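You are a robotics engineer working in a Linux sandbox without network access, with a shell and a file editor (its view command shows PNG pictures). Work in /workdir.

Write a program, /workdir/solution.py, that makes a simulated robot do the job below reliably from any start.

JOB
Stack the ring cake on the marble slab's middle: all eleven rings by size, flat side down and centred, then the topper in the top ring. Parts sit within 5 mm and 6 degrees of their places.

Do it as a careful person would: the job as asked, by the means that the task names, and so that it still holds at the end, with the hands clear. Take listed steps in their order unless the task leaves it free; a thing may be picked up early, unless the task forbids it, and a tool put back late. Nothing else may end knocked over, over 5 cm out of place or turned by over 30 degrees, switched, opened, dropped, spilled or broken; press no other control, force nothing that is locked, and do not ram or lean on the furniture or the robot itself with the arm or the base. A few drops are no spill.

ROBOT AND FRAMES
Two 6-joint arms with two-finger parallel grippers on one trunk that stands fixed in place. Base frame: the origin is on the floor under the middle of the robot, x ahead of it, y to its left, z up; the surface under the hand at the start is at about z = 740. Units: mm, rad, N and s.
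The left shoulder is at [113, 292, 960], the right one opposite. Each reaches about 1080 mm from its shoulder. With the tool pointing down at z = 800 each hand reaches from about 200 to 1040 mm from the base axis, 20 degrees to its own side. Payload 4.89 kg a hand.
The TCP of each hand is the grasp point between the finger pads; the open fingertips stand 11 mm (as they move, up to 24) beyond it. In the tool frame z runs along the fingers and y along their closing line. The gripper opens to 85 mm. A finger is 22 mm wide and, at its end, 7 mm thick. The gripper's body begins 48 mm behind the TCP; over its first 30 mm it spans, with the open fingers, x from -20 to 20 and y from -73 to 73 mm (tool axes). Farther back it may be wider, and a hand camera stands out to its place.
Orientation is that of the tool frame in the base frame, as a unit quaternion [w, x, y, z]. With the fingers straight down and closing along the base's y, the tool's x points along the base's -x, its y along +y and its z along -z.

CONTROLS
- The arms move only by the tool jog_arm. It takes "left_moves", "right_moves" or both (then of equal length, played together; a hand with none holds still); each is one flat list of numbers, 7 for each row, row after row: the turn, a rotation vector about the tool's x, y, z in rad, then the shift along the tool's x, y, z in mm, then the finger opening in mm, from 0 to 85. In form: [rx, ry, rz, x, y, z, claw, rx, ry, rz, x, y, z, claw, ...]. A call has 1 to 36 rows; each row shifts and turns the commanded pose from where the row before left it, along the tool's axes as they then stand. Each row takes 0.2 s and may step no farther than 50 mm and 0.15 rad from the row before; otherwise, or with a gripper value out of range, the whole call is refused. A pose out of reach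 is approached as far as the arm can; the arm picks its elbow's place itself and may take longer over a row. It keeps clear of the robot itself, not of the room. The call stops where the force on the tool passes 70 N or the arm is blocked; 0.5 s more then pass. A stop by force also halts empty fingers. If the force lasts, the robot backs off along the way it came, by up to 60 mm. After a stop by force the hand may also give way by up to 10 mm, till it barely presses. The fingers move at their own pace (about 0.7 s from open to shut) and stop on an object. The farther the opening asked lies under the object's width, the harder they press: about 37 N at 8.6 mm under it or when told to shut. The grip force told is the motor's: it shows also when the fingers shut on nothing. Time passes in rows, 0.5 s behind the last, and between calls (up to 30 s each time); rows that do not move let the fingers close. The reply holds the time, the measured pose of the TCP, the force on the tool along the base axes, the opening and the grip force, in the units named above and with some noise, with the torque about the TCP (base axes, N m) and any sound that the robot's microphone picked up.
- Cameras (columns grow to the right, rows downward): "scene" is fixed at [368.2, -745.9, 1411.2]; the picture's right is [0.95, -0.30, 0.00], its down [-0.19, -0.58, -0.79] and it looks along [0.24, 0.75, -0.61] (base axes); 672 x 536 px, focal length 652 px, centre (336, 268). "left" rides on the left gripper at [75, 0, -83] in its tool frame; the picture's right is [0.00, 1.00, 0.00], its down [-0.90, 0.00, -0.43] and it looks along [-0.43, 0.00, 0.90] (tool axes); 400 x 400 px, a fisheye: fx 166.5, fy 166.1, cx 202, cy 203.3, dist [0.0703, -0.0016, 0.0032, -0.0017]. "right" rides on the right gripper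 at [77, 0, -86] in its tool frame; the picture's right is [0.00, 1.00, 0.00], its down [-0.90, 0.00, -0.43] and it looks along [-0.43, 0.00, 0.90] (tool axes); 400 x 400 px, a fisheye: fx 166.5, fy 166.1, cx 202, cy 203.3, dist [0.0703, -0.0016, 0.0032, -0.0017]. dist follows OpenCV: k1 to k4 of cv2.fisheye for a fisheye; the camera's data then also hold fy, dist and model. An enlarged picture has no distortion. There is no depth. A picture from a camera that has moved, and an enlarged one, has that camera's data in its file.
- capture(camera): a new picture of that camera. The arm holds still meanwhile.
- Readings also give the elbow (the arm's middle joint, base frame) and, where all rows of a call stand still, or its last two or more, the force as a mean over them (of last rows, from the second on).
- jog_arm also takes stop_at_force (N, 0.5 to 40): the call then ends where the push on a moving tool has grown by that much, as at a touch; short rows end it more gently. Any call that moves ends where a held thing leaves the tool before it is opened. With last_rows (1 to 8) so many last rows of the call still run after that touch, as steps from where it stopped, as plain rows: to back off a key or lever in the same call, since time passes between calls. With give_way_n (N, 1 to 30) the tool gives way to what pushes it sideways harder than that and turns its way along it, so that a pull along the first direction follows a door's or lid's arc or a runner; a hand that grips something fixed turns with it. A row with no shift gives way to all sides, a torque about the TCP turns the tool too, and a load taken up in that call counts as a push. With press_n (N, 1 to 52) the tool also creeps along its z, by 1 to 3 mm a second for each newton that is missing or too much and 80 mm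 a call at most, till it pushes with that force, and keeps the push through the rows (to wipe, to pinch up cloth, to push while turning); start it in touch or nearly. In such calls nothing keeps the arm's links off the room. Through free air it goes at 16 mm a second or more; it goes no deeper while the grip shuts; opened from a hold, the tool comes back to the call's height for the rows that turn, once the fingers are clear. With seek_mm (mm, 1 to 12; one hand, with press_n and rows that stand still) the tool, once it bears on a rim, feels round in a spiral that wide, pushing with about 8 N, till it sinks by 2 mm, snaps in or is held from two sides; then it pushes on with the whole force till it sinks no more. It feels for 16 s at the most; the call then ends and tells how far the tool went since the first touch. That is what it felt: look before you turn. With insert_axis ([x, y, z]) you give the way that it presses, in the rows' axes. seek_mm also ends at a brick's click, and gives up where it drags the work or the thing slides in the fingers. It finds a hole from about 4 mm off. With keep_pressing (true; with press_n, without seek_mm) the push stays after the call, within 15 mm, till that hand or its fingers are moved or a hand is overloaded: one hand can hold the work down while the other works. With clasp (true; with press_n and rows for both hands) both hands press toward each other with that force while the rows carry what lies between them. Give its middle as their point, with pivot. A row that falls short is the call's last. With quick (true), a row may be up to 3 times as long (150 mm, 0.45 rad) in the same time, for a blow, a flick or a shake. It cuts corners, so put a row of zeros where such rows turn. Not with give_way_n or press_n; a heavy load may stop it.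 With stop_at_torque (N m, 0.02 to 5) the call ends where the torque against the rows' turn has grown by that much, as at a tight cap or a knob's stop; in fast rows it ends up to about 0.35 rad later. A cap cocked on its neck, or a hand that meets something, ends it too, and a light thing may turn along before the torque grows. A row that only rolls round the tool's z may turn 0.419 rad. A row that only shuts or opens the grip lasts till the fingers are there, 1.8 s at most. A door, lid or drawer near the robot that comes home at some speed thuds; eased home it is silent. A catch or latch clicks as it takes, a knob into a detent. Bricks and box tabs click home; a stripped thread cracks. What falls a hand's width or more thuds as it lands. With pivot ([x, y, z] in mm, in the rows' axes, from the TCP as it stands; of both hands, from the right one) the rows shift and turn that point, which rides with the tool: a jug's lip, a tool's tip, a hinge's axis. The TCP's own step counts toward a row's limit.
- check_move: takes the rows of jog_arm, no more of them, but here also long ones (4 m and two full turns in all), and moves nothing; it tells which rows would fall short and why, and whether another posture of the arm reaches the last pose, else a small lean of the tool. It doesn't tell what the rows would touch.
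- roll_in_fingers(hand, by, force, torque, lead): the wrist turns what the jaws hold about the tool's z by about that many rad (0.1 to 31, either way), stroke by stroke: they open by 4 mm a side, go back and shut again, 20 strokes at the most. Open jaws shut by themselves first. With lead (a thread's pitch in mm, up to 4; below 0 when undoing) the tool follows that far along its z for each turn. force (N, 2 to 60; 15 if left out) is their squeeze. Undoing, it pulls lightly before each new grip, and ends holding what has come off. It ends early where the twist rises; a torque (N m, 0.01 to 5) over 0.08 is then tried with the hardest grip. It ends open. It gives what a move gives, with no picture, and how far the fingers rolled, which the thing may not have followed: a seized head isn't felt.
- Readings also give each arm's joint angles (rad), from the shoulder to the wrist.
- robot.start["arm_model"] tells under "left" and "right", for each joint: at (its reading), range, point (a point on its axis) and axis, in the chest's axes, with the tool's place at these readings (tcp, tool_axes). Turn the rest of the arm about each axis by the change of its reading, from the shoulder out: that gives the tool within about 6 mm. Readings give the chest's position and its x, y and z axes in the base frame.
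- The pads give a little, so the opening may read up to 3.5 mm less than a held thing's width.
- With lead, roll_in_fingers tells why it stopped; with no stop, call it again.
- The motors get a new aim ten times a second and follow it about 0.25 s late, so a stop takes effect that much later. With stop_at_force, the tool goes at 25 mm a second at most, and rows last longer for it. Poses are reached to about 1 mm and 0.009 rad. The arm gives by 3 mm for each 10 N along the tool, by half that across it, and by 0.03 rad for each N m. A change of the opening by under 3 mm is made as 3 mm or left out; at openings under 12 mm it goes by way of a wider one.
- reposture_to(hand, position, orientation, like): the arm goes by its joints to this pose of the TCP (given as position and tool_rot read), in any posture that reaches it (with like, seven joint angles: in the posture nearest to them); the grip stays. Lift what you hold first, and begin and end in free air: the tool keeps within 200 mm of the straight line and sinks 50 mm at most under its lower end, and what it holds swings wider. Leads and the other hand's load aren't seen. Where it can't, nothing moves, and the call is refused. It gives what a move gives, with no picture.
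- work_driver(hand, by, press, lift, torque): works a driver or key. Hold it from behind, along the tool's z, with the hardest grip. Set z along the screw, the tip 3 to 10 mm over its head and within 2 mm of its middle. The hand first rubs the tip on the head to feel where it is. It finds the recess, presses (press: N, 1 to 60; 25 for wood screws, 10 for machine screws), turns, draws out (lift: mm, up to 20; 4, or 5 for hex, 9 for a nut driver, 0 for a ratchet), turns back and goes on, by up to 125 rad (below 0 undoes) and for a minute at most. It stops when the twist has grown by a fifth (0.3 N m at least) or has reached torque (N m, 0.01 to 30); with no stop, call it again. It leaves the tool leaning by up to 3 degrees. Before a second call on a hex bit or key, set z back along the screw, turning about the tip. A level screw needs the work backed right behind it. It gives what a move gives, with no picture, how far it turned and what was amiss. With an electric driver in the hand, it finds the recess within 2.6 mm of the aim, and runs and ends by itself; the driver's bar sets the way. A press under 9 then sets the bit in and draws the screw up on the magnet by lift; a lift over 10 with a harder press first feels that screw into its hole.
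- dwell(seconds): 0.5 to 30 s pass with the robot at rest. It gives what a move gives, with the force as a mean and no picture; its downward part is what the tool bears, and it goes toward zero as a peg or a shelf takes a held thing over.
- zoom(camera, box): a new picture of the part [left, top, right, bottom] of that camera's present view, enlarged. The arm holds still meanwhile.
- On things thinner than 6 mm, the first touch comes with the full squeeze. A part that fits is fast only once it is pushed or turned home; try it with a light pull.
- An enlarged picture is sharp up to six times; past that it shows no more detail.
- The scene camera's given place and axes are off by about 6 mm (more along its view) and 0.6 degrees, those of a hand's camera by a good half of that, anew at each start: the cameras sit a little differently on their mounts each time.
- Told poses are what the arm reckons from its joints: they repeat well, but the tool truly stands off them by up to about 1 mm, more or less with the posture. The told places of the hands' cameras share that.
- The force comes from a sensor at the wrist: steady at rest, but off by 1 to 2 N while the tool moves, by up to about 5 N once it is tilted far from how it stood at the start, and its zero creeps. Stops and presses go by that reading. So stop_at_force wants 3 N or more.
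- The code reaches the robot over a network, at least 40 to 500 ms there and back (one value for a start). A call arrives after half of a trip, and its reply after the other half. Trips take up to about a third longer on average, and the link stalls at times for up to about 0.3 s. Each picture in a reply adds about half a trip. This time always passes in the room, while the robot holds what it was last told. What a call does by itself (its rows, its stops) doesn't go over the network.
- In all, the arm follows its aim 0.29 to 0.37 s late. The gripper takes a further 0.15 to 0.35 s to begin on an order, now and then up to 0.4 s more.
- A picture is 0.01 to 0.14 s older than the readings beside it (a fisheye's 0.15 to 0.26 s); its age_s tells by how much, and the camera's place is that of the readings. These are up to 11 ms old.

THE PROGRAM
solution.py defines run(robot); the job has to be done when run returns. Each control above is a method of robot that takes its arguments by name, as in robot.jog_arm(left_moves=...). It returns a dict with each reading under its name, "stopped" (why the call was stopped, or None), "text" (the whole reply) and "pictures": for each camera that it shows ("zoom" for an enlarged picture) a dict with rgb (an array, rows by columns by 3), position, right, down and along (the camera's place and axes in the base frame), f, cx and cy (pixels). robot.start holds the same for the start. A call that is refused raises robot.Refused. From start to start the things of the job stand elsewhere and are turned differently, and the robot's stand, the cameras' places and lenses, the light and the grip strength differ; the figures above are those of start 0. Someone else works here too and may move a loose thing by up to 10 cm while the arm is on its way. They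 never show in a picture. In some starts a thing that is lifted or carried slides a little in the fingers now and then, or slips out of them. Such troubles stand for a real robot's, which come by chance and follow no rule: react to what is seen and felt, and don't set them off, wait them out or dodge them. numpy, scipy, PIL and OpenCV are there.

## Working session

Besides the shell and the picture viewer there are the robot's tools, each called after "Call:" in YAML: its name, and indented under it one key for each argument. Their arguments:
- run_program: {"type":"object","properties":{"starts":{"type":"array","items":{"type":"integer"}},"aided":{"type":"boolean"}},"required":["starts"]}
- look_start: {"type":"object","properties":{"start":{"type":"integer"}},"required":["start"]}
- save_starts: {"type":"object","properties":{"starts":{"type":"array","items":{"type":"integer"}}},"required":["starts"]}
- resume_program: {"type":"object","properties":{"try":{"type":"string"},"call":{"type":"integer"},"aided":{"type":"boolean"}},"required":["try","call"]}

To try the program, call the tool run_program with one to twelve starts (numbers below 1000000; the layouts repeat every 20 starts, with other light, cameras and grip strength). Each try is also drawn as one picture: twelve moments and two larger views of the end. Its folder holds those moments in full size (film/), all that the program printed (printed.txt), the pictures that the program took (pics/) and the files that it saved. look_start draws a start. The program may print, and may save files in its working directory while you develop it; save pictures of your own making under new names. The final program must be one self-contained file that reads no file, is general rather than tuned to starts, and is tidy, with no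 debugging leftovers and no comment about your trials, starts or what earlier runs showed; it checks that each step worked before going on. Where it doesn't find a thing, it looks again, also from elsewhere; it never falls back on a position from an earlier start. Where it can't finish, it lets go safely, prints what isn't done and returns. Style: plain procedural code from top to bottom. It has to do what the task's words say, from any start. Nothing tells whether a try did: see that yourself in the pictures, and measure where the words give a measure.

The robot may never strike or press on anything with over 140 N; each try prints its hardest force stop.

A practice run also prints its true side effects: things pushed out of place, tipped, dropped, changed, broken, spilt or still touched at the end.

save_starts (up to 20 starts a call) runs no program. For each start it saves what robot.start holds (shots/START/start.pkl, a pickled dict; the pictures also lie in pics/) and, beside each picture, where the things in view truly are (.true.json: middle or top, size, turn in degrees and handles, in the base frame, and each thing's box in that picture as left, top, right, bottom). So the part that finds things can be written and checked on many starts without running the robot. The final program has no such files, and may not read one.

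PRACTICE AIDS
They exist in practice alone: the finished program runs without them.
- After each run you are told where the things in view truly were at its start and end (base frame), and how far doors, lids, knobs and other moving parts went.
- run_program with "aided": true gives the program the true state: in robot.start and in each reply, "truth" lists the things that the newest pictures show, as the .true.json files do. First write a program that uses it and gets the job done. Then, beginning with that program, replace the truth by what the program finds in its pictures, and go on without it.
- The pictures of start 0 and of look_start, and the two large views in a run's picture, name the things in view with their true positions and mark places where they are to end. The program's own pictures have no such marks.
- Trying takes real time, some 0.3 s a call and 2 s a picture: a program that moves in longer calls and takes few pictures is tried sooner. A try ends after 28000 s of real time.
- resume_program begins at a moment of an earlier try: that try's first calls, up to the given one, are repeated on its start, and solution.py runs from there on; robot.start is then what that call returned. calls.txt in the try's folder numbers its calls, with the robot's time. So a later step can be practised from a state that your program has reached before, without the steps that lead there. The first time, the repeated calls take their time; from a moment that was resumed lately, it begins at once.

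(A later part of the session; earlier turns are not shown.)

```bash
cd /workdir; cat src/d_job.py; cat src/z_dev.py; cat mk.sh mkfinal.py
```

```text
# ---------------------------------------------------------------- finding things

def find_slab(robot, hand):
    """Look for the slab from several places. Returns the middle of its top, or None."""
    for x, y in ((600, 0), (750, 0), (450, 0), (600, 200), (600, -200)):
        view = look_at(robot, hand, np.array([x, y, stack_top()]), 220 if stacked else 320)
        score, x, y = circles(view, "pale", SLAB_TOP, [(SLAB_RADIUS, 1)], 0.05)[0]
        log('  find_slab', score, x, y)
        if score > 0.42:
            return np.array([x, y, SLAB_TOP])
    return None


def calibrate(robot, hand):
    """Find the slab, and from three views of its edge how the camera sits on the hand."""
    for _ in range(3):
        middle = find_slab(robot, hand)
        if middle is None:
            continue
        views = [look_at(robot, hand, middle, distance, half, yaw)
                 for distance, half, yaw in ((200, 95, 1.3), (320, 75, 0.0), (200, 95, -1.3))]

        def shape(values):
            return np.array([*values[6:], SLAB_TOP]), LEVEL, [SLAB_OUTLINE], values[:6]
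        values, share = fit(views, "pale", shape, [0] * 6 + [*middle[:2]],
                            [8] * 3 + [0.012] * 3 + [30] * 2, (25, 10, 4, 2.5), 0.015)
        log(hand, 'calib', values[:3], 1000 * values[3:6], 'share', share, err('marble', values[6:]))
        if share > 0.85:
            mounts[hand], slabs[hand] = values[:6], np.array([*values[6:], SLAB_TOP])
            return True
    return False


def view_stack(robot, hand):
    """Look straight down on the slab and note anew where it is. Returns the view, or None."""
    middle = slabs[hand]
    for _ in range(3):
        view = look_at(robot, hand, middle, 370 + (stack_top() - SLAB_TOP) / 4, 55)
        seen, share = fit_slab(view, middle)
        log('  view_stack', seen - slabs[hand], share, err('marble', seen))
        if share > 0.4 and np.linalg.norm(seen - middle) < 8:
            shift = seen - slabs[hand]
            for each in SIDE if np.linalg.norm(shift) > 4 else [hand]:
                slabs[each] = slabs[each] + shift
            return view
        middle = find_slab(robot, hand)
        if middle is None:
            return None
    return None


def place_of(hand, size):
    """Where the foot of a part belongs. The topper follows the top ring."""
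    place = slabs[hand] + RING_HEIGHT * PARTS.index(size) * UP
    return place + stacked[RINGS[-1]] - PEG * UP if size == TOPPER else place


def tilt_of(frame):
    return np.arccos(min(frame[2, 2], 1.0))


def hand_for(spot):
    return "left" if spot[1] > slabs["left"][1] else "right"


def is_stack_top(view, foot):
    """Whether the view shows the stack's top ring in the direction of this foot."""
    eye, top = camera_pose(view)[0], slabs[view["hand"]] + RING_HEIGHT * (len(stacked) - 0.5) * UP
    sight = foot + RING_HEIGHT / 2 * UP - eye
    return bool(stacked) and np.linalg.norm(eye + sight * (top[2] - eye[2]) / sight[2] - top) < 10


def sightings(views, size, may_lie_high=True):
    """The feet and frames in which the views seem to show this part, the likeliest first."""
    found = []
    raised = [*(SHEET_FLOOR + np.array([12, 24, 40])), stack_top()] if may_lie_high else []
    for view in views:
        for score, spot in candidates(view, size, [SHEET_FLOOR]) + candidates(view, size, raised):
            doubt = min(spot[2] - SHEET_FLOOR, 30) / 150
            if size == TOPPER:
                found.append((score - doubt, spot, LEVEL))
                continue
            foot, frame, wider, share = fit_part([view], size, spot, lean=0.1)
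            if share > 0.3 and abs(wider) < 7 and not is_stack_top(view, foot):
                found.append((share - abs(wider) / 20 - doubt, foot, frame))
        if may_lie_high and size != TOPPER:
            leaning = best_tilted([view], size, poses_against_stack(view["hand"], size))
            found += [(score - 0.35, foot, frame) for score, foot, frame in leaning if score > 0.75]
    return [item[1:] for item in best_apart(found)]


def survey(robot, hand, spot):
    surveys[hand] = look_at(robot, hand, np.array([*spot[:2], SLAB_TOP]), 320)


def inspect(robot, size, spot):
    """Measure a loose part in three views. Returns the upright view, its foot and frame, or None."""
    hand = hand_for(spot)
    for _ in range(2):
        view = look_at(robot, hand, spot, 216, 80)
        poses = sightings([view], size)
        if not poses:
            log('  inspect: nothing at', spot)
            return None
        aimed, spot = spot, poses[0][0]
        if np.linalg.norm((spot - aimed)[:2]) < 20:
            break
    views = [view] + look_aslant(robot, hand, spot, 216)
    if size == TOPPER:
        fits = [fit_part(views, size, foot, rise=20) for foot, _ in poses[:2]]
    else:
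        tilted = best_tilted(views, size, poses_around(size, spot))[0][1:]
        fits = [fit_pose(views, size, foot, frame) for foot, frame in poses[:2] + [tilted]]
    foot, frame, wider, share = max(fits, key=lambda result: result[3] - abs(result[2]) / 20)
    log('  inspect', size, hand, foot, 'tilt %.1f wider %.1f share %.2f' % (np.degrees(tilt_of(frame)), wider, share), err3(size, foot, frame))
    if share < (0.6 if tilt_of(frame) < 0.6 else 0.5) or abs(wider) > 4.5:
        return None
    if tilt_of(frame) * size / 2 < 2.5 and abs(foot[2] - SHEET_FLOOR) < 2.5:
        foot, frame = np.array([*foot[:2], SHEET_FLOOR]), LEVEL
    return view, foot, frame


def lies_flat(hand, size, foot, frame):
    """Whether a part lies level at the height of its place."""
    return tilt_of(frame) * size / 2 < 4.5 and abs(foot[2] - place_of(hand, size)[2]) < 5


def inspect_top(robot, hand, size):
    """Measure a part on top of the stack. Returns the upright view, its foot and frame, or None."""
    view = view_stack(robot, hand)
    if view is None:
        return None
    place = place_of(hand, size)
    views = look_aslant(robot, hand, place, 240)
    if size == TOPPER:
        plan = fit_part([view], size, place)[0]
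        foot, frame, wider, share = fit_part(views, size, plan, rise=10)
    else:
        plan, wider, share = fit_hole(view, size, place)
        log('  flat', plan - place, 'wider %.1f share %.2f' % (wider, share), off(size))
        if share < 0.5 or abs(wider) > 4:
            plan = place + fit_icing(views, size, place)[0]
        foot, frame, wider, share = fit_pose(views, size, plan, LEVEL)
    log('  seat', foot - place, 'tilt %.1f wider %.1f share %.2f' % (np.degrees(tilt_of(frame)), wider, share), off(size))
    if share < 0.6 or abs(wider) > 5:
        return None
    if lies_flat(hand, size, foot, frame):
        return view, np.array([*(plan + foot)[:2] / 2, place[2]]), LEVEL
    return view, foot, frame


def shifted_rings(robot, hand, sizes, most):
    """How far these rings lie off their places, for those that are off by more than most.

    A ring whose icing does not show has slid under the one above, away from the robot.
    """
    middle = slabs[hand] + RING_HEIGHT * len(stacked) / 2 * UP
    views = [look_at(robot, hand, middle, 260, 80, 0.0, aside, 0.57) for aside in (0.48, -0.48)]
    fits = {size: fit_icing(views, size, place_of(hand, size)) for size in sizes}
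    log('  sound', ' '.join('%d:%.0f,%.0f/%d' % (d, *f[0][:2], 1000 * f[1]) for d, f in fits.items()))
    return {size: shift if contrast > 0.028 else np.array([22.0, 0.0, 0.0])
            for size, (shift, contrast) in fits.items() if np.linalg.norm(shift) > most}


def locate(robot, size):
    """Find a loose part: where it was seen last, then by looking around anew."""
    spot = last_seen.get(size)
    if spot is None:
        spot = next((foot for foot, _ in sightings(surveys.values(), size, False)), None)
    found = None if spot is None else inspect(robot, size, spot)
    if found:
        return found
    hands = sorted(SIDE, key=lambda hand: spot is not None and hand != hand_for(spot))
    for ahead, aside in ((0, 170), (40, 300), (-150, 150), (120, 100), (140, 330)):
        for hand in hands:
            survey(robot, hand, slabs[hand][:2] + (ahead, SIDE[hand] * aside))
            for foot, _ in sightings([surveys[hand]], size)[:2]:
                found = inspect(robot, size, foot)
                if found:
                    return found
    return None


# ---------------------------------------------------------------- gripping

def grips_for(size):
    """The grips for a part, the gentlest first. The last one has a finger outside the part.

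    A grip gives how far from the part's axis the TCP goes and three openings: clear of the
    part, nearly touching it, and holding it.
    """
    if size == TOPPER:
        return [dict(kind="around", offset=0.0, clear=50.0, near=44.0, tight=34.0)]
    around = dict(kind="around", offset=0.0, clear=size + 14.0, near=size + 6.0, tight=0.8 * size + 5)
    if size < 70:
        return [around]
    hole = np.sqrt((size / 2 - WALL) ** 2 - FINGER_HALF_WIDTH ** 2)
    span, wall = 2 * (hole - FINGER_THICKNESS), size / 2 - hole
    spread = dict(kind="spread", offset=0.0, clear=span - 13, near=span - 4, tight=span + 8)
    pinches = [dict(kind="pinch", offset=hole + wall / 2, clear=wall + 9, near=wall + 3,
                    tight=17 - size / 50 - extra) for extra in (0, 0.2, 0.2, 0.4, 0.4)]
    if spread["tight"] > 85:
        return pinches
    return [spread] * 6 + [pinches[0] if size > 70 else around]


def axes_along(direction):
    """Fingers down and closing along this direction, with the camera on the robot's side."""
    return pointing_down(np.arctan2(direction[1], direction[0]) % np.pi - np.pi / 2)


def free_direction(view, size, foot, frame, grip, tried):
    """The untried direction from the part's axis in which fingers and hand have the most room.

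    A pinch holds best on a lobe of the wall or midway between two.
    """
    hand, offset, opening = view["hand"], grip["offset"], grip["clear"]
    angles = np.radians(np.arange(0, 360, 5))
    if grip["kind"] == "pinch":
        angles = lobe_angle(view, size, foot, frame) + np.radians(np.arange(0, 360, 22.5) - 1)
    outward = np.stack([np.cos(angles), np.sin(angles), 0 * angles], 1)
    across = np.cross(UP, outward)
    depth, side = (grid.ravel() for grid in np.meshgrid(np.arange(0, 27, 2), np.arange(-18, 19, 3)))
    weight = np.tile(np.where((depth < 17) & (np.abs(side) < 14), 1.0, 0.3), 2)
    if grip["kind"] == "spread":
        depth = depth / 2
    along = np.concatenate([offset + opening / 2 + depth, offset - opening / 2 - depth])
    points = along[:, None] * outward[:, None] + np.tile(side, 2)[:, None] * across[:, None]
    eye, axes = camera_pose(view)
    clutter = 0
    for measure, scale in (("warm", 0.1), ("light", 1.0)):
        seen = sample(view, measure, (foot + points @ frame.T - eye) @ axes)
        clutter += np.nan_to_num(np.minimum(np.abs(seen - np.nanmedian(seen)) / scale, 1), nan=0.3)
    cost = clutter @ weight / weight.sum()
    cost += 0.02 * SIDE[hand] * outward[:, 1] if offset else 0.05 * np.abs(outward[:, 0])
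    for direction in tried:
        if offset:
            cost += 0.2 * (outward @ direction < 0.5) + 0.1 * (outward @ direction > np.cos(0.13))
        else:
            cost += np.abs(outward @ direction) > np.cos(0.13)
    for k, direction in enumerate(outward):
        position, axes = foot + frame @ (offset * direction + 20 * UP), frame @ axes_along(direction)
        cost[k] += 3 * (len(stacked) > 0 and stack_clearance(hand, position, axes) < 12)
        cost[k] += max(0, overreach(hand, position + LIFT * frame @ UP, axes)) / 10
        cost[k] += max(0, SHEET_FLOOR + 50 - (position + HAND_CORNERS[:5] @ axes.T)[:, 2].min()) / 30
    return outward[cost.argmin()]


def let_go(robot, hand, position):
    """Lower a loaded hand gently toward this position, open it and draw it up."""
    grip, up = loaded[hand][0], -aims[hand][1][:, 2]
    st = move(robot, hand, [leg(position + 7 * up, step=5), leg(position, step=2), leg()], stop_at_force=5)
    log('  down', st, aims[hand][0] - position, readings[hand + '_ft_force'], wf(hand))
    move(robot, hand, [leg(opening=grip["clear"]), leg(), leg(aims[hand][0] + 50 * up, step=12)])
    del loaded[hand]


def put_back(robot, hand):
    """Set a part down where it was taken up."""
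    _, position, axes = loaded[hand]
    height = max(aims[hand][0][2], position[2])
    move(robot, hand, [leg([*position[:2], height], axes, step=25), leg(position, step=10)])
    let_go(robot, hand, position + (LIFT - 1.5) * axes[:, 2])


def has_slipped(hand):
    """Whether a pinch has lost its ring. The other grips are too light to tell by their force."""
    return loaded[hand][0]["kind"] == "pinch" and readings[hand + "_finger_force"] < 0.6


def settle(robot, hand):
    """Wait until the fingers press steadily."""
    for _ in range(8):
        before = readings[hand + "_gripper_width"]
        readings.update(robot.dwell(seconds=1.0))
        log('  settle', wf(hand))
        if (abs(readings[hand + "_gripper_width"] - before) < 0.5
                and readings[hand + "_finger_force"] > 0.6):
            return


def squeeze(robot, hand, grip):
    """Tighten a pinch until it is firm, yet short of denting the cake."""
    opening = FIRST_PINCH
    for _ in range(3):
        move(robot, hand, [leg(opening=grip["near"]), leg(opening=opening)] + pause(3))
        replies = [robot.dwell(seconds=0.5) for _ in range(3)]
        excess = np.mean([reply[hand + "_gripper_width"] for reply in replies]) - grip["tight"]
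        force = max(reply[hand + "_finger_force"] for reply in replies)
        log('  squeeze', opening, excess + grip["tight"], force)
        if excess < 0.15 or force > 8:
            return
        opening -= min(1.5 * excess, 1.0)


def pick(robot, hand, size, foot, frame, grip, outward):
    """Take a part up. Returns where its foot then lies in the tool's frame, or None."""
    axes, up = frame @ axes_along(outward), frame @ UP
    spot = foot + grip["offset"] * frame @ outward
    clear, near, tight = grip["clear"], grip["near"], grip["tight"]

    def tips_at(height, opening):
        return spot + (height + tip_reach(opening)) * up

    height = height_of(size)
    if hover(robot, hand, way_to(hand, tips_at(height + 12, clear), axes, clear)):
        return None
    lies_low = foot[2] < SHEET_FLOOR + 3 and tilt_of(frame) < 0.05
    seen, _, wider, share = fit_part([snap(robot, hand, tag='last')], size, foot, frame, (6, 3, 2))
    log('  last', grip['kind'], 'dir %.0f' % np.degrees(np.arctan2(outward[1], outward[0])), phase(size, outward), seen - foot, 'wider %.1f share %.2f' % (wider, share), err(size, seen))
    if lies_low and (share < 0.3 or np.linalg.norm(seen - foot) > 4):
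        return None
    move(robot, hand, [leg(tips_at(height + 3, clear))])
    level = 11.0 if size == TOPPER else -5.0 if lies_low else 0.5 if grip["kind"] == "spread" else 2.5
    touched = move(robot, hand, [leg(tips_at(level, clear), step=2), leg()], stop_at_force=4)
    reached = (aims[hand][0] - tips_at(0, clear)) @ up
    log('  floor', touched is not None, reached)
    if touched and reached > max(level, 0) + 3:
        return None
    floor = reached if touched and lies_low else 0.0
    level = reached + 0.4 if touched else max(level, 0.4)
    position = tips_at(level, min(near, tight))
    move(robot, hand, [leg(tips_at(level, min(clear, tight))), leg(opening=near)])
    if grip["kind"] == "pinch":
        squeeze(robot, hand, grip)
    elif grip["kind"] == "spread":
        move(robot, hand, [leg(position), leg(), leg(opening=tight)])
    else:
        move(robot, hand, [leg(opening=tight)])
        settle(robot, hand)
    stopped = move(robot, hand, [leg(position + 4 * up), leg(position + LIFT * up, step=10)] + pause(3))
    log('  lifted', stopped, wf(hand))
    return None if stopped else axes.T @ (foot + floor * up - position)


def is_held(view, size, grip, held):
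    """Whether the part hangs in the fingers as it should."""
    hand = view["hand"]
    if grip["kind"] == "pinch":
        return not has_slipped(hand) and fit_droop(view, size, held) < 0.17
    position, axes = measured_pose(hand)
    foot = position + axes @ held
    seen, frame, _, share = fit_part([view], size, foot, axes @ pointing_down(), (4, 3, 2), 2, 0.05, 1)
    log('  is_held', axes.T @ (seen - foot), 'share', share)
    return share > 0.35 or grip["kind"] == "around" and readings[hand + "_finger_force"] > 0.6


# ---------------------------------------------------------------- stacking

def carry(robot, hand, size, grip, held):
    """Bring a held part over its seat. Returns the hand's position that seats it, or None."""
    pinched = grip["kind"] == "pinch"
    level = axes_along(aims[hand][1][:, 1])
    # A pinched ring is held with its far side a little raised, and high enough to sag safely.
    axes = level @ turn([-np.sign(held[1]) * 0.045 * pinched, 0, 0])
    margin = 0.45 * size if pinched else 30
    for _ in range(3):
        position = aims[hand][0]
        goal = place_of(hand, size) - axes @ (held * (1, 0, 1)) - level[:, 1] * held[1] + INJECT(size)
        above = goal + margin * UP
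        back = (position - above) * (1, 1, 0)
        beside = above + back * min(1, (SLAB_RADIUS + size / 2) / max(np.linalg.norm(back), 1))
        clear = max(position[2], SHEET_FLOOR + 20 + margin + held[2])
        CARRYING(grip)
        stopped = hover(robot, hand, [leg([*position[:2], clear], step=15),
                                      leg([*beside[:2], max(clear, above[2])], step=25),
                                      leg(axes=axes), leg(above, step=20)])
        view = snap(robot, hand, tag='over')
        log('  over', stopped, wf(hand), inhand(hand, size), off(size))
        if stopped or pinched and not is_held(view, size, grip, held):
            return None
        seen, share = fit_slab(view, slabs[hand], (5, 3, 2.5))
        log('  slab check', seen - slabs[hand], share)
        if share > 0.2 and np.linalg.norm(seen - slabs[hand]) < 4:
            return goal
        if view_stack(robot, hand) is None:
            return None
    return None


def nudge(robot, hand, size, offset, top_offset, give):
    """Slide a ring of the stack onto its place with the pad of one finger, which sinks in by give.

    The other finger goes into the hole of the topmost ring, or beyond a small one.
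    """
    miss = np.linalg.norm(offset)
    outward, start = offset / miss, size / 2 + miss + 5
    opening = min(85, start - top_offset @ outward - 7) if PARTS[len(stacked)] >= 70 else 85
    centre = place_of(hand, size) - opening / 2 * outward + (4 + tip_reach(opening)) * UP
    above = np.array([*(centre + start * outward)[:2], stack_top() + 55])
    hover(robot, hand, way_to(hand, above, axes_along(outward), opening))
    if not move(robot, hand, [leg(centre + start * outward, step=5)], stop_at_force=4):
        move(robot, hand, [leg(centre + (size / 2 - give) * outward, step=2), leg()], stop_at_force=8)
    log('  nudged', readings['stopped'], readings[hand + '_ft_force'])
    clear = aims[hand][0] + 3 * outward
    move(robot, hand, [leg(clear), leg([*clear[:2], above[2]], step=15)])


def straighten(robot, hand, top_offset):
    """Push back a ring that has shifted under the topmost part. Returns whether there was one."""
    shifted = stacked and shifted_rings(robot, hand, list(stacked)[-2:], 4.5)
    if shifted:
        size = max(shifted)
        log('  STRAIGHTEN', size, off(size))
        nudge(robot, hand, size, shifted[size], top_offset, 0.015 * size)
        stacked[size] = np.zeros(3)
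    return bool(shifted)


def take_up(robot, size, found):
    """Lift a part with a grip not tried yet. Returns where its foot lies in the tool's frame, or None."""
    view, foot, frame = found
    hand, grips = view["hand"], grips_for(size)
    tried = [way for spot, way in attempts.setdefault(size, []) if np.linalg.norm(spot - foot) < 15]
    grip = grips[len(tried) % len(grips)]
    outward = free_direction(view, size, foot, frame, grip, tried)
    attempts[size].append((foot, outward))
    held = pick(robot, hand, size, foot, frame, grip, outward)
    if held is None:
        move(robot, hand, [leg(opening=grip["clear"])])
        return None
    loaded[hand] = (grip, *aims[hand][:2])
    view = snap(robot, hand, tag='held')
    log('  held', inhand(hand, size), 'expected', held)
    if not is_held(view, size, grip, held):
        log('  PUT BACK')
        put_back(robot, hand)
        return None
    return held


def set_on_stack(robot, hand, size, held):
    grip = loaded[hand][0]
    goal = carry(robot, hand, size, grip, held)
    if goal is not None:
        let_go(robot, hand, goal + 3.5 * UP)
    elif has_slipped(hand):
        log('  LOST')
        move(robot, hand, [leg(opening=grip["clear"])])
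        del loaded[hand]
    else:
        log('  PUT BACK')
        put_back(robot, hand)


def add_part(robot, size):
    """Put one part on the stack, trying again whenever a step fails. Returns whether it sits there."""
    hand, pushed = None, None
    repairs, nudges, give = 0, 0, 0.012 * size
    for _ in range(24):
        on_place = hand and inspect_top(robot, hand, size)
        found = on_place or locate(robot, size)
        if not found:
            return False
        view, foot, frame = found
        hand, last_seen[size] = view["hand"], foot
        offset = (foot - place_of(hand, size)) * (1, 1, 0)
        miss = np.linalg.norm(offset)
        seated = miss < 25 and lies_flat(hand, size, foot, frame)
        if seated and repairs < 4 and straighten(robot, hand, offset):
            repairs += 1
        elif seated and on_place and miss < (2.8 if nudges < 4 and size != TOPPER else 4):
            stacked[size] = offset
            return True
        elif seated and size != TOPPER:
            if nudges:
                give += np.clip(offset @ pushed, -2, 2)
            pushed = offset / miss
            nudge(robot, hand, size, offset, offset, give)
            nudges += 1
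        else:
            held = take_up(robot, size, found)
            if held is not None:
                set_on_stack(robot, hand, size, held)
            elif foot[2] < SLAB_TOP + 5:
                hand = None
    return False


def build_cake(robot):
    """Stack all parts. Returns what went wrong, or None."""
    for hand in ("right", "left"):
        if not calibrate(robot, hand):
            return "the marble slab was not found"
        survey(robot, hand, slabs[hand][:2] + (40, SIDE[hand] * 290))
    for size in PARTS:
        log('==', size)
        if not add_part(robot, size):
            log('GAVE UP')
            return "a part could not be found or seated"
    shifted = shifted_rings(robot, "right", RINGS, 5)
    if shifted:
        return f"the rings of {', '.join(map(str, shifted))} mm seem to sit off centre"
    return None


def run(robot):
    readings.update(robot.start)
    for hand in SIDE:
        aims[hand] = (*measured_pose(hand), 85.0)
        mounts[hand] = np.zeros(6)
    try:
        problem = build_cake(robot)
    except robot.Refused as refusal:
        problem = f"a call was refused ({refusal})"
    for hand in SIDE:
        try:
            if hand in loaded:
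                put_back(robot, hand)
            park(robot, hand)
        except robot.Refused as refusal:
            print(f"The {hand} hand could not be drawn back: {refusal}")
    print(f"Not finished: {problem}." if problem else "The cake is stacked.")
    for size in PARTS:
        if size not in stacked:
            print("Not stacked:", "the topper" if size == TOPPER else f"the {size} mm ring")


# ================================================================ development only
import pickle
np.set_printoptions(precision=1, suppress=True, linewidth=200)
LOG = open('log.txt', 'w'); TRUTH = {}; SHOTS = []
def log(*a): print(*[('%.2f' % v if isinstance(v, float) else v) for v in a], file=LOG, flush=True)
def learn(reply):
    for t in reply.get('truth', []):
        if t['name'] == 'cake ring': TRUTH[int(np.ceil(max(t['size'][:2]) / 10 - 0.15) * 10)] = t
        elif t['name'].startswith('choc'): TRUTH[TOPPER] = t
        else: TRUTH[t['name'].split()[0]] = t
def err(size, foot):
    return 'err %s' % (foot[:2] - TRUTH[size]['centre'][:2]) if size in TRUTH else ''
def phase(size, u):
    return 'ph %.0f' % ((np.degrees(np.arctan2(u[1], u[0])) - TRUTH[size]['yaw'] + 11.25) % 22.5 - 11.25) if size in TRUTH else ''
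def wf(h): return 'w%s F%s' % (readings[h + '_gripper_width'], readings[h + '_finger_force'])
def inhand(h, size):
    if size not in TRUTH: return ''
    t = TRUTH[size]; p, R, _ = aims[h]
    return 'true %s tilt %s size %s' % (R.T @ (t['centre'] - p), t['tilt'], t['size'])
def off(size):
    if size not in TRUTH: return ''
    t = TRUTH[size]
    return 'off %s z %s tilt %s' % (np.subtract(t['centre'][:2], TRUTH['marble']['centre'][:2]), t['foot_top_z'], t['tilt'])
class Spy:
    def __init__(self, robot): self.robot = robot
    def __getattr__(self, name):
        thing = getattr(self.robot, name)
        if name not in ('capture', 'zoom'): return thing
        def call(**kw):
            reply = thing(**kw); learn(reply); return reply
        return call
_snap = snap
def snap(robot, hand, half=None, tag=''):
    import inspect as I
    view = _snap(robot, hand, half)
    SHOTS.append(dict(tag=tag or '/'.join(f.function for f in I.stack()[1:3]), hand=hand, pic={k: v for k, v in view.items() if k not in ('warm', 'pale', 'cocoa', 'light', 'amber')},
                      aim=aims[hand], pose=measured_pose(hand), mount=mounts[hand], slab=slabs.get(hand), stacked=dict(stacked), truth=dict(TRUTH),
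                      w=readings[hand + '_gripper_width'], F=readings[hand + '_finger_force']))
    return view
_run = run
def run(robot):
    learn(robot.start)
    try: _run(Spy(robot))
    finally:
        log('clock', readings['clock'], 'pictures', len(SHOTS))
        pickle.dump(SHOTS, open('shots.pkl', 'wb'))
RNG = np.random.default_rng(1)
def INJECT(size): return np.zeros(3)
def err3(size, foot, frame):
    if size not in TRUTH: return ''
    t = TRUTH[size]; h = TOPPER_HEIGHT if size == TOPPER else RING_HEIGHT
    return 'err %s tt %s' % (foot + frame @ UP * h / 2 - t['centre'], t['tilt'])
DROP = dict(p=0.0, grip=None)
def CARRYING(grip):
    if RNG.random() < DROP['p']: DROP['grip'] = grip
def spy_jog(self, **kw):
    grip, DROP['grip'] = DROP['grip'], None
    if grip:
        key = [k for k in kw if k.endswith('_moves')][0]; rows = np.array(kw[key]).reshape(-1, 7)
        k = RNG.integers(0, len(rows) - 4); log('  INJECTED drop at row', k, 'of', len(rows))
        rows[k:k + 4, 6] = grip['near']; kw[key] = [float(v) for v in rows.ravel()]
    return self.robot.jog_arm(**kw)
Spy.jog_arm = spy_jog
_move = move
def move(robot, hand, legs, **options):
    st = _move(robot, hand, legs, **options)
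    if st and 'as much as was asked' not in st and 'left the tool' not in st:
        import inspect as I
        log('  MOVE FAILED in', I.stack()[1].function, st[:150], aims[hand][0], readings['text'][:300].replace('\n', ' '))
    return st
OFF = dict(p=0.0)
def INJECT(size):
    if size == TOPPER or RNG.random() >= OFF['p']: return np.zeros(3)
    a, r = RNG.uniform(0, 6.3), RNG.uniform(3, 8); log('  INJECTED offset', r * np.array([np.cos(a), np.sin(a)]))
    return r * np.array([np.cos(a), np.sin(a), 0])
_run2 = run
def run(robot):
    global RNG
    RNG = np.random.default_rng(int(abs(sum(robot.start['left_position']) * 10)))
    _run2(robot)
SHIFT = dict(p=0.0, now=None, sizes=[], r=(6, 14))
_INJECT = INJECT
def INJECT(size):
    if size in SHIFT['sizes'] or size != TOPPER and RNG.random() < SHIFT['p']:
        if size in SHIFT['sizes']: SHIFT['sizes'].remove(size)
        a, r = RNG.uniform(0, 6.3), RNG.uniform(*SHIFT['r']); log('  INJECTED shift', r * np.array([np.cos(a), np.sin(a)])); SHIFT['now'] = size
        return r * np.array([np.cos(a), np.sin(a), 0])
    return _INJECT(size)
_inspect_top = inspect_top
def inspect_top(robot, hand, size):
    found = _inspect_top(robot, hand, size)
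    if SHIFT['now'] == size:
        SHIFT['now'] = None
        if abs(TRUTH[size]['foot_top_z'][0] - place_of(hand, size)[2]) > 3: return found
        SHIFT['skip'] = bool(stacked)
        return dict(hand=hand), place_of(hand, size), LEVEL
    return found

_straighten = straighten
def straighten(robot, hand, o):
    return False if SHIFT.pop('skip', 0) else _straighten(robot, hand, o)
cd /workdir; cat src/[a-y]_*.py > sv.py; cat src/*_*.py > solution.py; python3 -m py_compile solution.py
import re,glob,py_compile
s=''.join(open(f).read() for f in sorted(glob.glob('/workdir/src/[a-y]_*.py')))
s=re.sub(r'(?m)^ *(log|CARRYING)\(.*\n','',s)
s=s.replace(' + INJECT(size)','').replace('    st = move(','    move(')
s=re.sub(r", tag='\w+'",'',s)
open('/workdir/solution.py','w').write(s); py_compile.compile('/workdir/solution.py',doraise=True)
```

```bash
cd /workdir; cp -r src src_old7; sh mk.sh; cat sm.sh lg.sh; cat t60.py t61.py exp_drop.py
```

```text
for r in runs/$1_*; do r=${r#runs/}; printf "$r "; sh lg.sh $r | awk '/^==/{printf " %s:", $2} /inspect/{printf "i"} /^ last/{printf "P"} /PUT BACK/{printf "b"} /LOST/{printf "L"} /STRAIGHTEN/{printf "S"} /INJECTED shift/{printf "#"} /LEFT/{printf "l"} /nudged/{printf "n"} /^ seat/{printf "s"} /^ flat/{printf "f"} /^ over/{printf "o"} /INJECTED drop/{printf "*"} /INJECTED off/{printf "+"} /MOVE FAILED/{printf "!"} /GAVE/{printf " GAVEUP"}' | sed 's/iPofs\( \|$\)/.\1/g'; echo; done
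# lg.sh run [from-size [to-size]]
awk -v a="== $2" -v b="== $3" 'BEGIN{p=(a=="== ")} $0==a{p=1} $0==b{p=0} p' runs/$1/log.txt | grep -v "view_stack\|slab check\|droop\|settle\|  floor\|lifted None\|find_slab" | sed 's/stopped in row \([0-9]*\) ([a-z]* hand): the force on the tool changed.*went/TOUCH\1/; s/stopped in row \([0-9]*\) ([a-z]* hand): the held thing left the tool; the commanded pose is now the measured one/LEFT\1/; s/size \[[^]]*\]//; s/expected.*//; s/  */ /g' | cut -c1-125
import pickle,glob,numpy as np,cv2
from sv import *
def cases(pattern='runs/091_*'):
    out=[]
    for r in sorted(glob.glob(pattern)):
        S=pickle.load(open(r+'/shots.pkl','rb'))
        for i,s in enumerate(S[:-2]):
            if S[i+1]['tag'].endswith('look_aslant') and S[i+2]['tag'].endswith('look_aslant') and not s['tag'].endswith('look_aslant') and TOPPER in s['truth']:
                out.append((r,S[i:i+3]))
    return out
def load(shots):
    h=shots[0]['hand']; mounts[h]=shots[0]['mount']; slabs[h]=shots[0]['slab']; stacked.clear(); stacked.update(shots[0]['stacked'])
    return [view_of(s['pic'],h) for s in shots]
def pix(v,P):
    e,A=camera_pose(v); q=(np.array(P,float)-e)@A; return np.stack([v['cx']-.5+v['f']*q[...,0]/q[...,2],v['cy']-.5+v['f']*q[...,1]/q[...,2]],-1)
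if __name__=='__main__':
    T=[]
    for r,sh in cases():
        V=load(sh); t=sh[0]['truth'][TOPPER]; col=[]
        for v in V:
            u,w=pix(v,t['centre']); c=cv2.getRectSubPix(np.ascontiguousarray(v['rgb']),(110,110),(u,w)); m=cv2.getRectSubPix(v['cocoa'],(110,110),(u,w))
            col+= [c, np.dstack([np.clip(128+400*m,0,255).astype(np.uint8)]*3)]
        T.append(np.vstack(col)); cv2.putText(T[-1],str(t['tilt']),(2,12),0,.45,(0,0,255))
    cv2.imwrite('/tmp/top.png',np.hstack(T)[...,::-1])
import sys,time
from t60 import *
import sv
sv.log=lambda *a:None
np.set_printoptions(precision=1,suppress=True,linewidth=200)
for r,sh in cases():
    V=load(sh); t=sh[0]['truth'][TOPPER]
    spot=sightings(V[:1],TOPPER)[0][0]; t0=time.time()
    o=[]
    for k in range(3):
        sc,foot,fr=best_tilted(V,TOPPER,poses_around(TOPPER,spot))[0]; a=fr[:,2]
        o.append('%.2f tilt %3.0f dir %4.0f %s'%(sc,np.degrees(tilt_of(fr)),np.degrees(np.arctan2(a[1],a[0])),foot+21.5*a-t['centre']))
    print(r[-3:],t['tilt'],spot+20*UP-t['centre'],' | '.join(o),'%.1fs'%((time.time()-t0)/3))

def build_cake(robot):
    hand = 'right'
    calibrate(robot, hand); slabs['left'] = slabs[hand]; mounts['left'] = np.zeros(6)
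    survey(robot, hand, slabs[hand][:2] + (40, -290))
    found = locate(robot, TOPPER); view, foot, frame = found
    grip = grips_for(TOPPER)[0]
    take_up(robot, TOPPER, found); del loaded[hand]
    for n, h in enumerate(RNG.permutation([35, 80, 130, 200, 230])):
        p = np.array([slabs[hand][0] - 150 + RNG.uniform(-20, 20), slabs[hand][1] - RNG.uniform(100, 250), 780 + h])
        move(robot, hand, way_to(hand, p, pointing_down()))
        v = RNG.normal(0, 1, 3) * (1, 1, 0); v *= 20 / np.linalg.norm(v)
        move(robot, hand, [leg(p + v * k, opening=None if k < 2 else 50) for k in range(1, 7)]); robot.dwell(seconds=3)
        snap(robot, hand); learn(robot.capture(camera='scene')); t = TRUTH[TOPPER]
        print(h, 'moved', np.subtract(t['centre'], p + 4 * v)[:2], 'z', t['centre'][2], t['foot_top_z'], 'tilt', t['tilt'], 'yaw', t['yaw'])
        spot = np.array([*t['centre'][:2], 741.])
        if t['centre'][2] < 700: break
        look_at(robot, hand, spot, 216, 80); look_aslant(robot, hand, spot, 216)
        a = RNG.uniform(0, 3.14) if t['tilt'] < 5 else np.radians(t['yaw'])
        z = t['foot_top_z'][0]
        move(robot, hand, way_to(hand, np.array([*spot[:2], 900]), pointing_down(), 70) + [leg([*spot[:2], z + 28], step=10), leg(opening=30), leg([*spot[:2], 850], step=10)])
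```

Call:
run_program:
  starts: [222,224,225,229,210,213]

```text
start 222: the program ran to its end; ended at 763 s after 403 calls; force stops 0; side effects: none; picture: runs/092_start222/film.png
truly, at the start (base frame, mm): marble cake slab middle [599.0, -29.0, 749.0], turned -95.0 degrees; cake ring middle [742.0, 319.0, 752.0], turned 90.0 degrees; cake ring middle [748.0, -371.0, 752.0], turned 130.0 degrees; cake ring middle [619.0, 188.0, 752.0], turned 170.0 degrees; cake ring middle [618.0, -231.0, 752.0], turned -150.0 degrees; cake ring middle [764.0, -221.0, 752.0], turned -110.0 degrees; cake ring middle [767.0, 169.0, 752.0], turned -70.0 degrees; cake ring middle [613.0, -405.0, 752.0], turned -30.0 degrees; cake ring middle [597.0, 366.0, 752.0], turned -110.0 degrees; cake ring middle [742.0, 319.0, 752.0], turned 50.0 degrees; cake ring middle [748.0, -371.0, 752.0], turned 90.0 degrees; cake ring middle [619.0, 188.0, 752.0], turned 130.0 degrees; chocolate topper middle [563.0, -321.0, 765.0], turned 90.0 degrees; grey baking sheet middle [684.0, 258.0, 744.0], turned -90.0 degrees; black baking sheet middle [688.0, -305.0, 744.0], turned -90.0 degrees
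truly, at the end (base frame, mm): marble cake slab middle [599.0, -29.0, 749.0], turned -95.0 degrees; cake ring middle [599.0, -30.0, 766.0], turned 91.0 degrees; cake ring middle [597.0, -29.0, 782.0], turned 130.0 degrees; cake ring middle [599.0, -28.0, 798.0], turned 171.0 degrees; cake ring middle [599.0, -29.0, 814.0], turned -150.0 degrees; cake ring middle [598.0, -28.0, 830.0], turned -110.0 degrees; cake ring middle [600.0, -29.0, 846.0], turned -70.0 degrees; cake ring middle [599.0, -28.0, 862.0], turned -30.0 degrees; cake ring middle [600.0, -28.0, 878.0], turned -110.0 degrees; cake ring middle [600.0, -28.0, 894.0], turned 50.0 degrees; cake ring middle [598.0, -29.0, 910.0], turned 93.0 degrees; cake ring middle [600.0, -27.0, 926.0], turned 131.0 degrees; chocolate topper middle [600.0, -28.0, 943.0], turned 90.0 degrees; grey baking sheet middle [684.0, 258.0, 744.0], turned -90.0 degrees; black baking sheet middle [688.0, -305.0, 744.0], turned -90.0 degrees
The cake is stacked.

start 224: the program ran to its end; ended at 813 s after 430 calls; force stops 0; side effects: none; picture: runs/092_start224/film.png
truly, at the start (base frame, mm): marble cake slab middle [549.0, 81.0, 749.0], turned -100.0 degrees; cake ring middle [700.0, 439.0, 752.0], turned 90.0 degrees; cake ring middle [698.0, -271.0, 752.0], turned 130.0 degrees; cake ring middle [576.0, 309.0, 752.0], turned 170.0 degrees; cake ring middle [568.0, -131.0, 752.0], turned -150.0 degrees; cake ring middle [714.0, -121.0, 752.0], turned -110.0 degrees; cake ring middle [723.0, 289.0, 752.0], turned -70.0 degrees; cake ring middle [563.0, -305.0, 752.0], turned -30.0 degrees; cake ring middle [552.0, 495.0, 752.0], turned -11.0 degrees; cake ring middle [700.0, 439.0, 752.0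], turned 50.0 degrees; cake ring middle [698.0, -271.0, 752.0], turned 90.0 degrees; cake ring middle [576.0, 309.0, 752.0], turned 130.0 degrees; chocolate topper middle [513.0, -221.0, 765.0], turned 90.0 degrees; grey baking sheet middle [642.0, 379.0, 744.0], turned -90.0 degrees; black baking sheet middle [638.0, -205.0, 744.0], turned -90.0 degrees
truly, at the end (base frame, mm): marble cake slab middle [549.0, 81.0, 749.0], turned -100.0 degrees; cake ring middle [548.0, 81.0, 766.0], turned 89.0 degrees; cake ring middle [548.0, 83.0, 782.0], turned 131.0 degrees; cake ring middle [549.0, 80.0, 798.0], turned 171.0 degrees; cake ring middle [549.0, 82.0, 814.0], turned -150.0 degrees; cake ring middle [549.0, 83.0, 830.0], turned -110.0 degrees; cake ring middle [549.0, 80.0, 846.0], turned -69.0 degrees; cake ring middle [549.0, 82.0, 862.0], turned -30.0 degrees; cake ring middle [548.0, 80.0, 878.0], turned -11.0 degrees; cake ring middle [548.0, 80.0, 894.0], turned 50.0 degrees; cake ring middle [548.0, 82.0, 910.0], turned 90.0 degrees; cake ring middle [549.0, 81.0, 926.0], turned 130.0 degrees; chocolate topper middle [549.0, 81.0, 943.0], turned 89.0 degrees; grey baking sheet middle [642.0, 379.0, 744.0], turned -90.0 degrees; black baking sheet middle [638.0, -205.0, 744.0], turned -90.0 degrees; yellow prep bowl middle [546.0, -663.0, 764.0], turned 90.0 degrees
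The cake is stacked.

start 225: the program ran to its end; ended at 736 s after 380 calls; force stops 0; side effects: none; picture: runs/092_start225/film.png
truly, at the start (base frame, mm): marble cake slab middle [592.0, -10.0, 749.0], turned -90.0 degrees; cake ring middle [746.0, 325.0, 752.0], turned 90.0 degrees; cake ring middle [743.0, -375.0, 752.0], turned 128.0 degrees; cake ring middle [622.0, 195.0, 752.0], turned 170.0 degrees; cake ring middle [619.0, -230.0, 752.0], turned -152.0 degrees; cake ring middle [765.0, -226.0, 752.0], turned -112.0 degrees; cake ring middle [770.0, 175.0, 752.0], turned -70.0 degrees; cake ring middle [607.0, -404.0, 752.0], turned -32.0 degrees; cake ring middle [600.0, 355.0, 752.0], turned 10.0 degrees; cake ring middle [746.0, 325.0, 752.0], turned 50.0 degrees; cake ring middle [743.0, -375.0, 752.0], turned 88.0 degrees; cake ring middle [622.0, 195.0, 752.0], turned 130.0 degrees; chocolate topper middle [560.0, -318.0, 765.0], turned 88.0 degrees; grey baking sheet middle [688.0, 265.0, 744.0], turned -90.0 degrees; black baking sheet middle [686.0, -307.0, 744.0], turned -92.0 degrees
truly, at the end (base frame, mm): marble cake slab middle [592.0, -10.0, 749.0], turned -90.0 degrees; cake ring middle [590.0, -9.0, 766.0], turned 89.0 degrees; cake ring middle [592.0, -8.0, 782.0], turned 128.0 degrees; cake ring middle [592.0, -10.0, 798.0], turned 170.0 degrees; cake ring middle [593.0, -9.0, 814.0], turned -152.0 degrees; cake ring middle [593.0, -9.0, 830.0], turned -111.0 degrees; cake ring middle [592.0, -9.0, 846.0], turned -70.0 degrees; cake ring middle [593.0, -10.0, 862.0], turned -33.0 degrees; cake ring middle [592.0, -9.0, 878.0], turned 10.0 degrees; cake ring middle [590.0, -10.0, 894.0],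 turned 50.0 degrees; cake ring middle [593.0, -9.0, 910.0], turned 88.0 degrees; cake ring middle [592.0, -9.0, 926.0], turned 129.0 degrees; chocolate topper middle [593.0, -9.0, 943.0], turned 87.0 degrees; grey baking sheet middle [688.0, 265.0, 744.0], turned -90.0 degrees; black baking sheet middle [686.0, -307.0, 744.0], turned -92.0 degrees
The cake is stacked.

start 229: the program ran to its end; ended at 409 s after 185 calls; force stops 0; side effects: cake ring1 broken; picture: runs/092_start229/film.png
truly, at the start (base frame, mm): marble cake slab middle [635.0, -14.0, 749.0], turned -93.0 degrees; cake ring middle [746.0, 325.0, 752.0], turned 90.0 degrees; cake ring middle [730.0, -383.0, 752.0], turned 124.0 degrees; cake ring middle [622.0, 195.0, 752.0], turned 170.0 degrees; cake ring middle [615.0, -230.0, 752.0], turned -156.0 degrees; cake ring middle [762.0, -236.0, 752.0], turned -116.0 degrees; cake ring middle [770.0, 175.0, 752.0], turned -70.0 degrees; cake ring middle [592.0, -402.0, 752.0], turned -36.0 degrees; cake ring middle [600.0, 355.0, 752.0], turned 10.0 degrees; cake ring middle [746.0, 325.0, 752.0], turned 50.0 degrees; cake ring middle [730.0, -383.0, 752.0], turned 84.0 degrees; cake ring middle [622.0, 195.0, 752.0], turned 130.0 degrees; chocolate topper middle [551.0, -313.0, 765.0], turned 84.0 degrees; black baking sheet middle [677.0, -311.0, 744.0], turned -96.0 degrees; grey baking sheet middle [688.0, 265.0, 744.0], turned -90.0 degrees; ring cake leaflet middle [974.0, 37.0, 873.0], turned -87.0 degrees
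truly, at the end (base frame, mm): marble cake slab middle [635.0, -14.0, 749.0], turned -93.0 degrees; cake ring middle [636.0, -14.0, 766.0], turned 90.0 degrees; cake ring middle [729.0, -382.0, 752.0], turned 123.0 degrees; cake ring middle [622.0, 195.0, 752.0], turned 170.0 degrees; cake ring middle [615.0, -230.0, 752.0], turned -156.0 degrees; cake ring middle [762.0, -236.0, 752.0], turned -116.0 degrees; cake ring middle [770.0, 175.0, 752.0], turned -70.0 degrees; cake ring middle [592.0, -402.0, 752.0], turned -36.0 degrees; cake ring middle [600.0, 355.0, 752.0], turned 10.0 degrees; cake ring middle [746.0, 325.0, 752.0], turned 50.0 degrees; cake ring middle [735.0, -372.0, 752.0], turned 83.0 degrees; cake ring middle [622.0, 195.0, 752.0], turned 130.0 degrees; chocolate topper middle [551.0, -313.0, 765.0], turned 84.0 degrees; black baking sheet middle [677.0, -311.0, 744.0], turned -96.0 degrees; grey baking sheet middle [688.0, 265.0, 744.0], turned -90.0 degrees; yellow prep bowl middle [596.0, -763.0, 764.0], turned 90.0 degrees
Not finished: a part could not be found or seated.
Not stacked: the 140 mm ring
Not stacked: the 130 mm ring
Not stacked: the 120 mm ring
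Not stacked: the 110 mm ring
Not stacked: the 100 mm ring
Not stacked: the 90 mm ring
Not stacked: the 80 mm ring
Not stacked: the 70 mm ring
Not stacked: the 60 mm ring
Not stacked: the 50 mm ring
Not stacked: the topper

start 210: the program ran to its end; ended at 905 s after 427 calls; force stops 0; side effects: none; picture: runs/092_start210/film.png
truly, at the start (base frame, mm): marble cake slab middle [733.0, 70.0, 749.0], turned -93.0 degrees; cake ring middle [837.0, 442.0, 752.0], turned 92.0 degrees; cake ring middle [848.0, -271.0, 752.0], turned 130.0 degrees; cake ring middle [719.0, 307.0, 752.0], turned 172.0 degrees; cake ring middle [718.0, -131.0, 752.0], turned -150.0 degrees; cake ring middle [864.0, -121.0, 752.0], turned -110.0 degrees; cake ring middle [883.0, 279.0, 752.0], turned 27.0 degrees; cake ring middle [713.0, -305.0, 752.0], turned -30.0 degrees; cake ring middle [690.0, 466.0, 752.0], turned 12.0 degrees; cake ring middle [837.0, 442.0, 752.0], turned 52.0 degrees; cake ring middle [848.0, -271.0, 752.0], turned 90.0 degrees; cake ring middle [719.0, 307.0, 752.0], turned 132.0 degrees; chocolate topper middle [663.0, -221.0, 765.0], turned 90.0 degrees; grey baking sheet middle [782.0, 379.0, 744.0], turned -88.0 degrees; black baking sheet middle [788.0, -205.0, 744.0], turned -90.0 degrees
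truly, at the end (base frame, mm): marble cake slab middle [733.0, 70.0, 749.0], turned -93.0 degrees; cake ring middle [734.0, 70.0, 766.0], turned 92.0 degrees; cake ring middle [733.0, 71.0, 782.0], turned 131.0 degrees; cake ring middle [734.0, 71.0, 798.0], turned 172.0 degrees; cake ring middle [733.0, 71.0, 814.0], turned -150.0 degrees; cake ring middle [731.0, 70.0, 830.0], turned -110.0 degrees; cake ring middle [735.0, 70.0, 846.0], turned 26.0 degrees; cake ring middle [731.0, 71.0, 862.0], turned -30.0 degrees; cake ring middle [735.0, 70.0, 878.0], turned 12.0 degrees; cake ring middle [734.0, 70.0, 894.0], turned 52.0 degrees; cake ring middle [731.0, 70.0, 910.0], turned 89.0 degrees; cake ring middle [734.0, 70.0, 926.0], turned 134.0 degrees; chocolate topper middle [734.0, 70.0, 943.0], turned 91.0 degrees; grey baking sheet middle [782.0, 379.0, 744.0], turned -88.0 degrees
The cake is stacked.

start 213: the program ran to its end; ended at 933 s after 426 calls; force stops 0; side effects: none; picture: runs/092_start213/film.png
truly, at the start (base frame, mm): marble cake slab middle [606.0, -6.0, 749.0], turned -88.0 degrees; cake ring middle [695.0, 326.0, 752.0], turned 88.0 degrees; cake ring middle [698.0, -371.0, 752.0], turned 130.0 degrees; cake ring middle [567.0, 199.0, 752.0], turned 168.0 degrees; cake ring middle [568.0, -231.0, 752.0], turned -150.0 degrees; cake ring middle [714.0, -221.0, 752.0], turned -110.0 degrees; cake ring middle [715.0, 175.0, 752.0], turned -72.0 degrees; cake ring middle [563.0, -405.0, 752.0], turned -30.0 degrees; cake ring middle [550.0, 360.0, 752.0], turned 8.0 degrees; cake ring middle [695.0, 326.0, 752.0], turned 48.0 degrees; cake ring middle [698.0, -371.0, 752.0], turned 90.0 degrees; cake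 ring middle [567.0, 199.0, 752.0], turned 128.0 degrees; chocolate topper middle [513.0, -321.0, 765.0], turned 90.0 degrees; black baking sheet middle [638.0, -305.0, 744.0], turned -90.0 degrees; grey baking sheet middle [635.0, 267.0, 744.0], turned -92.0 degrees; ring cake leaflet middle [914.0, -26.0, 873.0], turned -90.0 degrees
truly, at the end (base frame, mm): marble cake slab middle [606.0, -6.0, 749.0], turned -88.0 degrees; cake ring middle [604.0, -7.0, 766.0], turned 88.0 degrees; cake ring middle [606.0, -5.0, 782.0], turned 130.0 degrees; cake ring middle [606.0, -8.0, 798.0], turned 169.0 degrees; cake ring middle [606.0, -6.0, 814.0], turned -149.0 degrees; cake ring middle [606.0, -6.0, 830.0], turned -110.0 degrees; cake ring middle [605.0, -7.0, 846.0], turned -73.0 degrees; cake ring middle [607.0, -6.0, 862.0], turned -29.0 degrees; cake ring middle [605.0, -7.0, 878.0], turned 9.0 degrees; cake ring middle [604.0, -8.0, 894.0], turned 47.0 degrees; cake ring middle [606.0, -7.0, 910.0], turned 89.0 degrees; cake ring middle [606.0, -8.0, 926.0], turned 127.0 degrees; chocolate topper middle [605.0, -7.0, 943.0], turned 91.0 degrees; grey baking sheet middle [635.0, 267.0, 744.0], turned -92.0 degrees; black baking sheet middle [638.0, -305.0, 744.0], turned -90.0 degrees
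The cake is stacked.
```

```bash
cd /workdir; sh sm.sh 092; sh lg.sh 092_start229 | head -60; grep -n "squeeze\|lifted\|floor" runs/092_start229/log.txt
```

```text
092_start210 ! 150:. 140:iPofsnfs 130:. 120:iPb. 110:!. 100:. 90:. 80:. 70:. 60:. 50:. 36:iPliPos
092_start213  150:. 140:. 130:. 120:. 110:iPiPbiPb. 100:. 90:. 80:. 70:. 60:. 50:. 36:iPos
092_start222  150:. 140:. 130:. 120:. 110:. 100:. 90:. 80:. 70:. 60:. 50:iPl. 36:iPos
092_start224  150:. 140:. 130:. 120:. 110:. 100:iPofsiPb. 90:. 80:. 70:. 60:. 50:. 36:iPos
092_start225  150:. 140:. 130:. 120:. 110:. 100:. 90:. 80:. 70:. 60:. 50:. 36:iPos
092_start229  150:. 140:iPliiiiiiPiiiiiiii GAVEUP
right calib [ 2. 1.9 -3. ] [7.1 2.9 1.3] share 1.00 
left calib [ 0.9 -0.4 -7.5] [-3.6 0.4 0.1] share 1.00 
== 150
 inspect 150 left [746.2 325.3 742.7] tilt 0.3 wider 1.1 share 1.00 
 last pinch dir -46 [0. 1.2 0. ] wider 2.2 share 0.66 
 squeeze 12.40 13.60 14.90
 held 
 over None w13.6 F6.8 
 down None [0. 0. 0.] [-0.4, 0.1, 0.0] w13.6 F6.7
 flat [ 1.5 -0.5 0. ] wider 0.7 share 1.00 
 seat [ 0.7 -1. -1.8] tilt 0.5 wider 1.1 share 1.00 
== 140
 inspect 140 right [ 728.9 -382.6 743.6] tilt 0.3 wider 0.0 share 1.00 
 last pinch dir 57 [-0.2 -0.1 0. ] wider 0.4 share 0.60 
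 squeeze 12.40 16.13 13.50
 lifted LEFT5 w12.7 F0.1
 inspect 140 right [ 734.6 -371.5 743.6] tilt 29.2 wider -0.6 share 0.45 
 inspect: nothing at [ 681.3 -149. 813.3]
 inspect: nothing at [622.7 195.8 744. ]
 inspect: nothing at [ 700.8 -147.2 792.8]
 inspect 140 right [ 734.9 -371.1 744.8] tilt 31.8 wider -1.2 share 0.46 
 inspect 140 right [ 734.5 -381.9 728.3] tilt 15.3 wider 2.5 share 0.65 
 last pinch dir 111 [2.1 0.9 0. ] wider 0.2 share 0.24 
 inspect 140 right [ 735.3 -370.7 742.8] tilt 29.4 wider -0.6 share 0.45 
 inspect: nothing at [ 682.6 -156.4 806.1]
 inspect: nothing at [ 692.1 -143.7 811.4]
 inspect: nothing at [ 700.9 -140. 797.7]
 inspect: nothing at [ 703.4 -155. 788.1]
 inspect 140 right [ 735. -371.3 744.2] tilt 31.7 wider -1.1 share 0.46 
 inspect: nothing at [ 704.4 -122.8 809.4]
 inspect: nothing at [ 701. -137.7 801.2]
GAVE UP
clock 409.10 pictures 69
8:  floor True -0.53
9:  squeeze 12.40 13.60 14.90
10:  lifted None w13.6 F6.9
23:  floor True 0.28
24:  squeeze 12.40 16.13 13.50
25:  lifted stopped in row 5 (right hand): the held thing left the tool; the commanded pose is now the measured one w12.7 F0.1
33:  floor True 18.95
```

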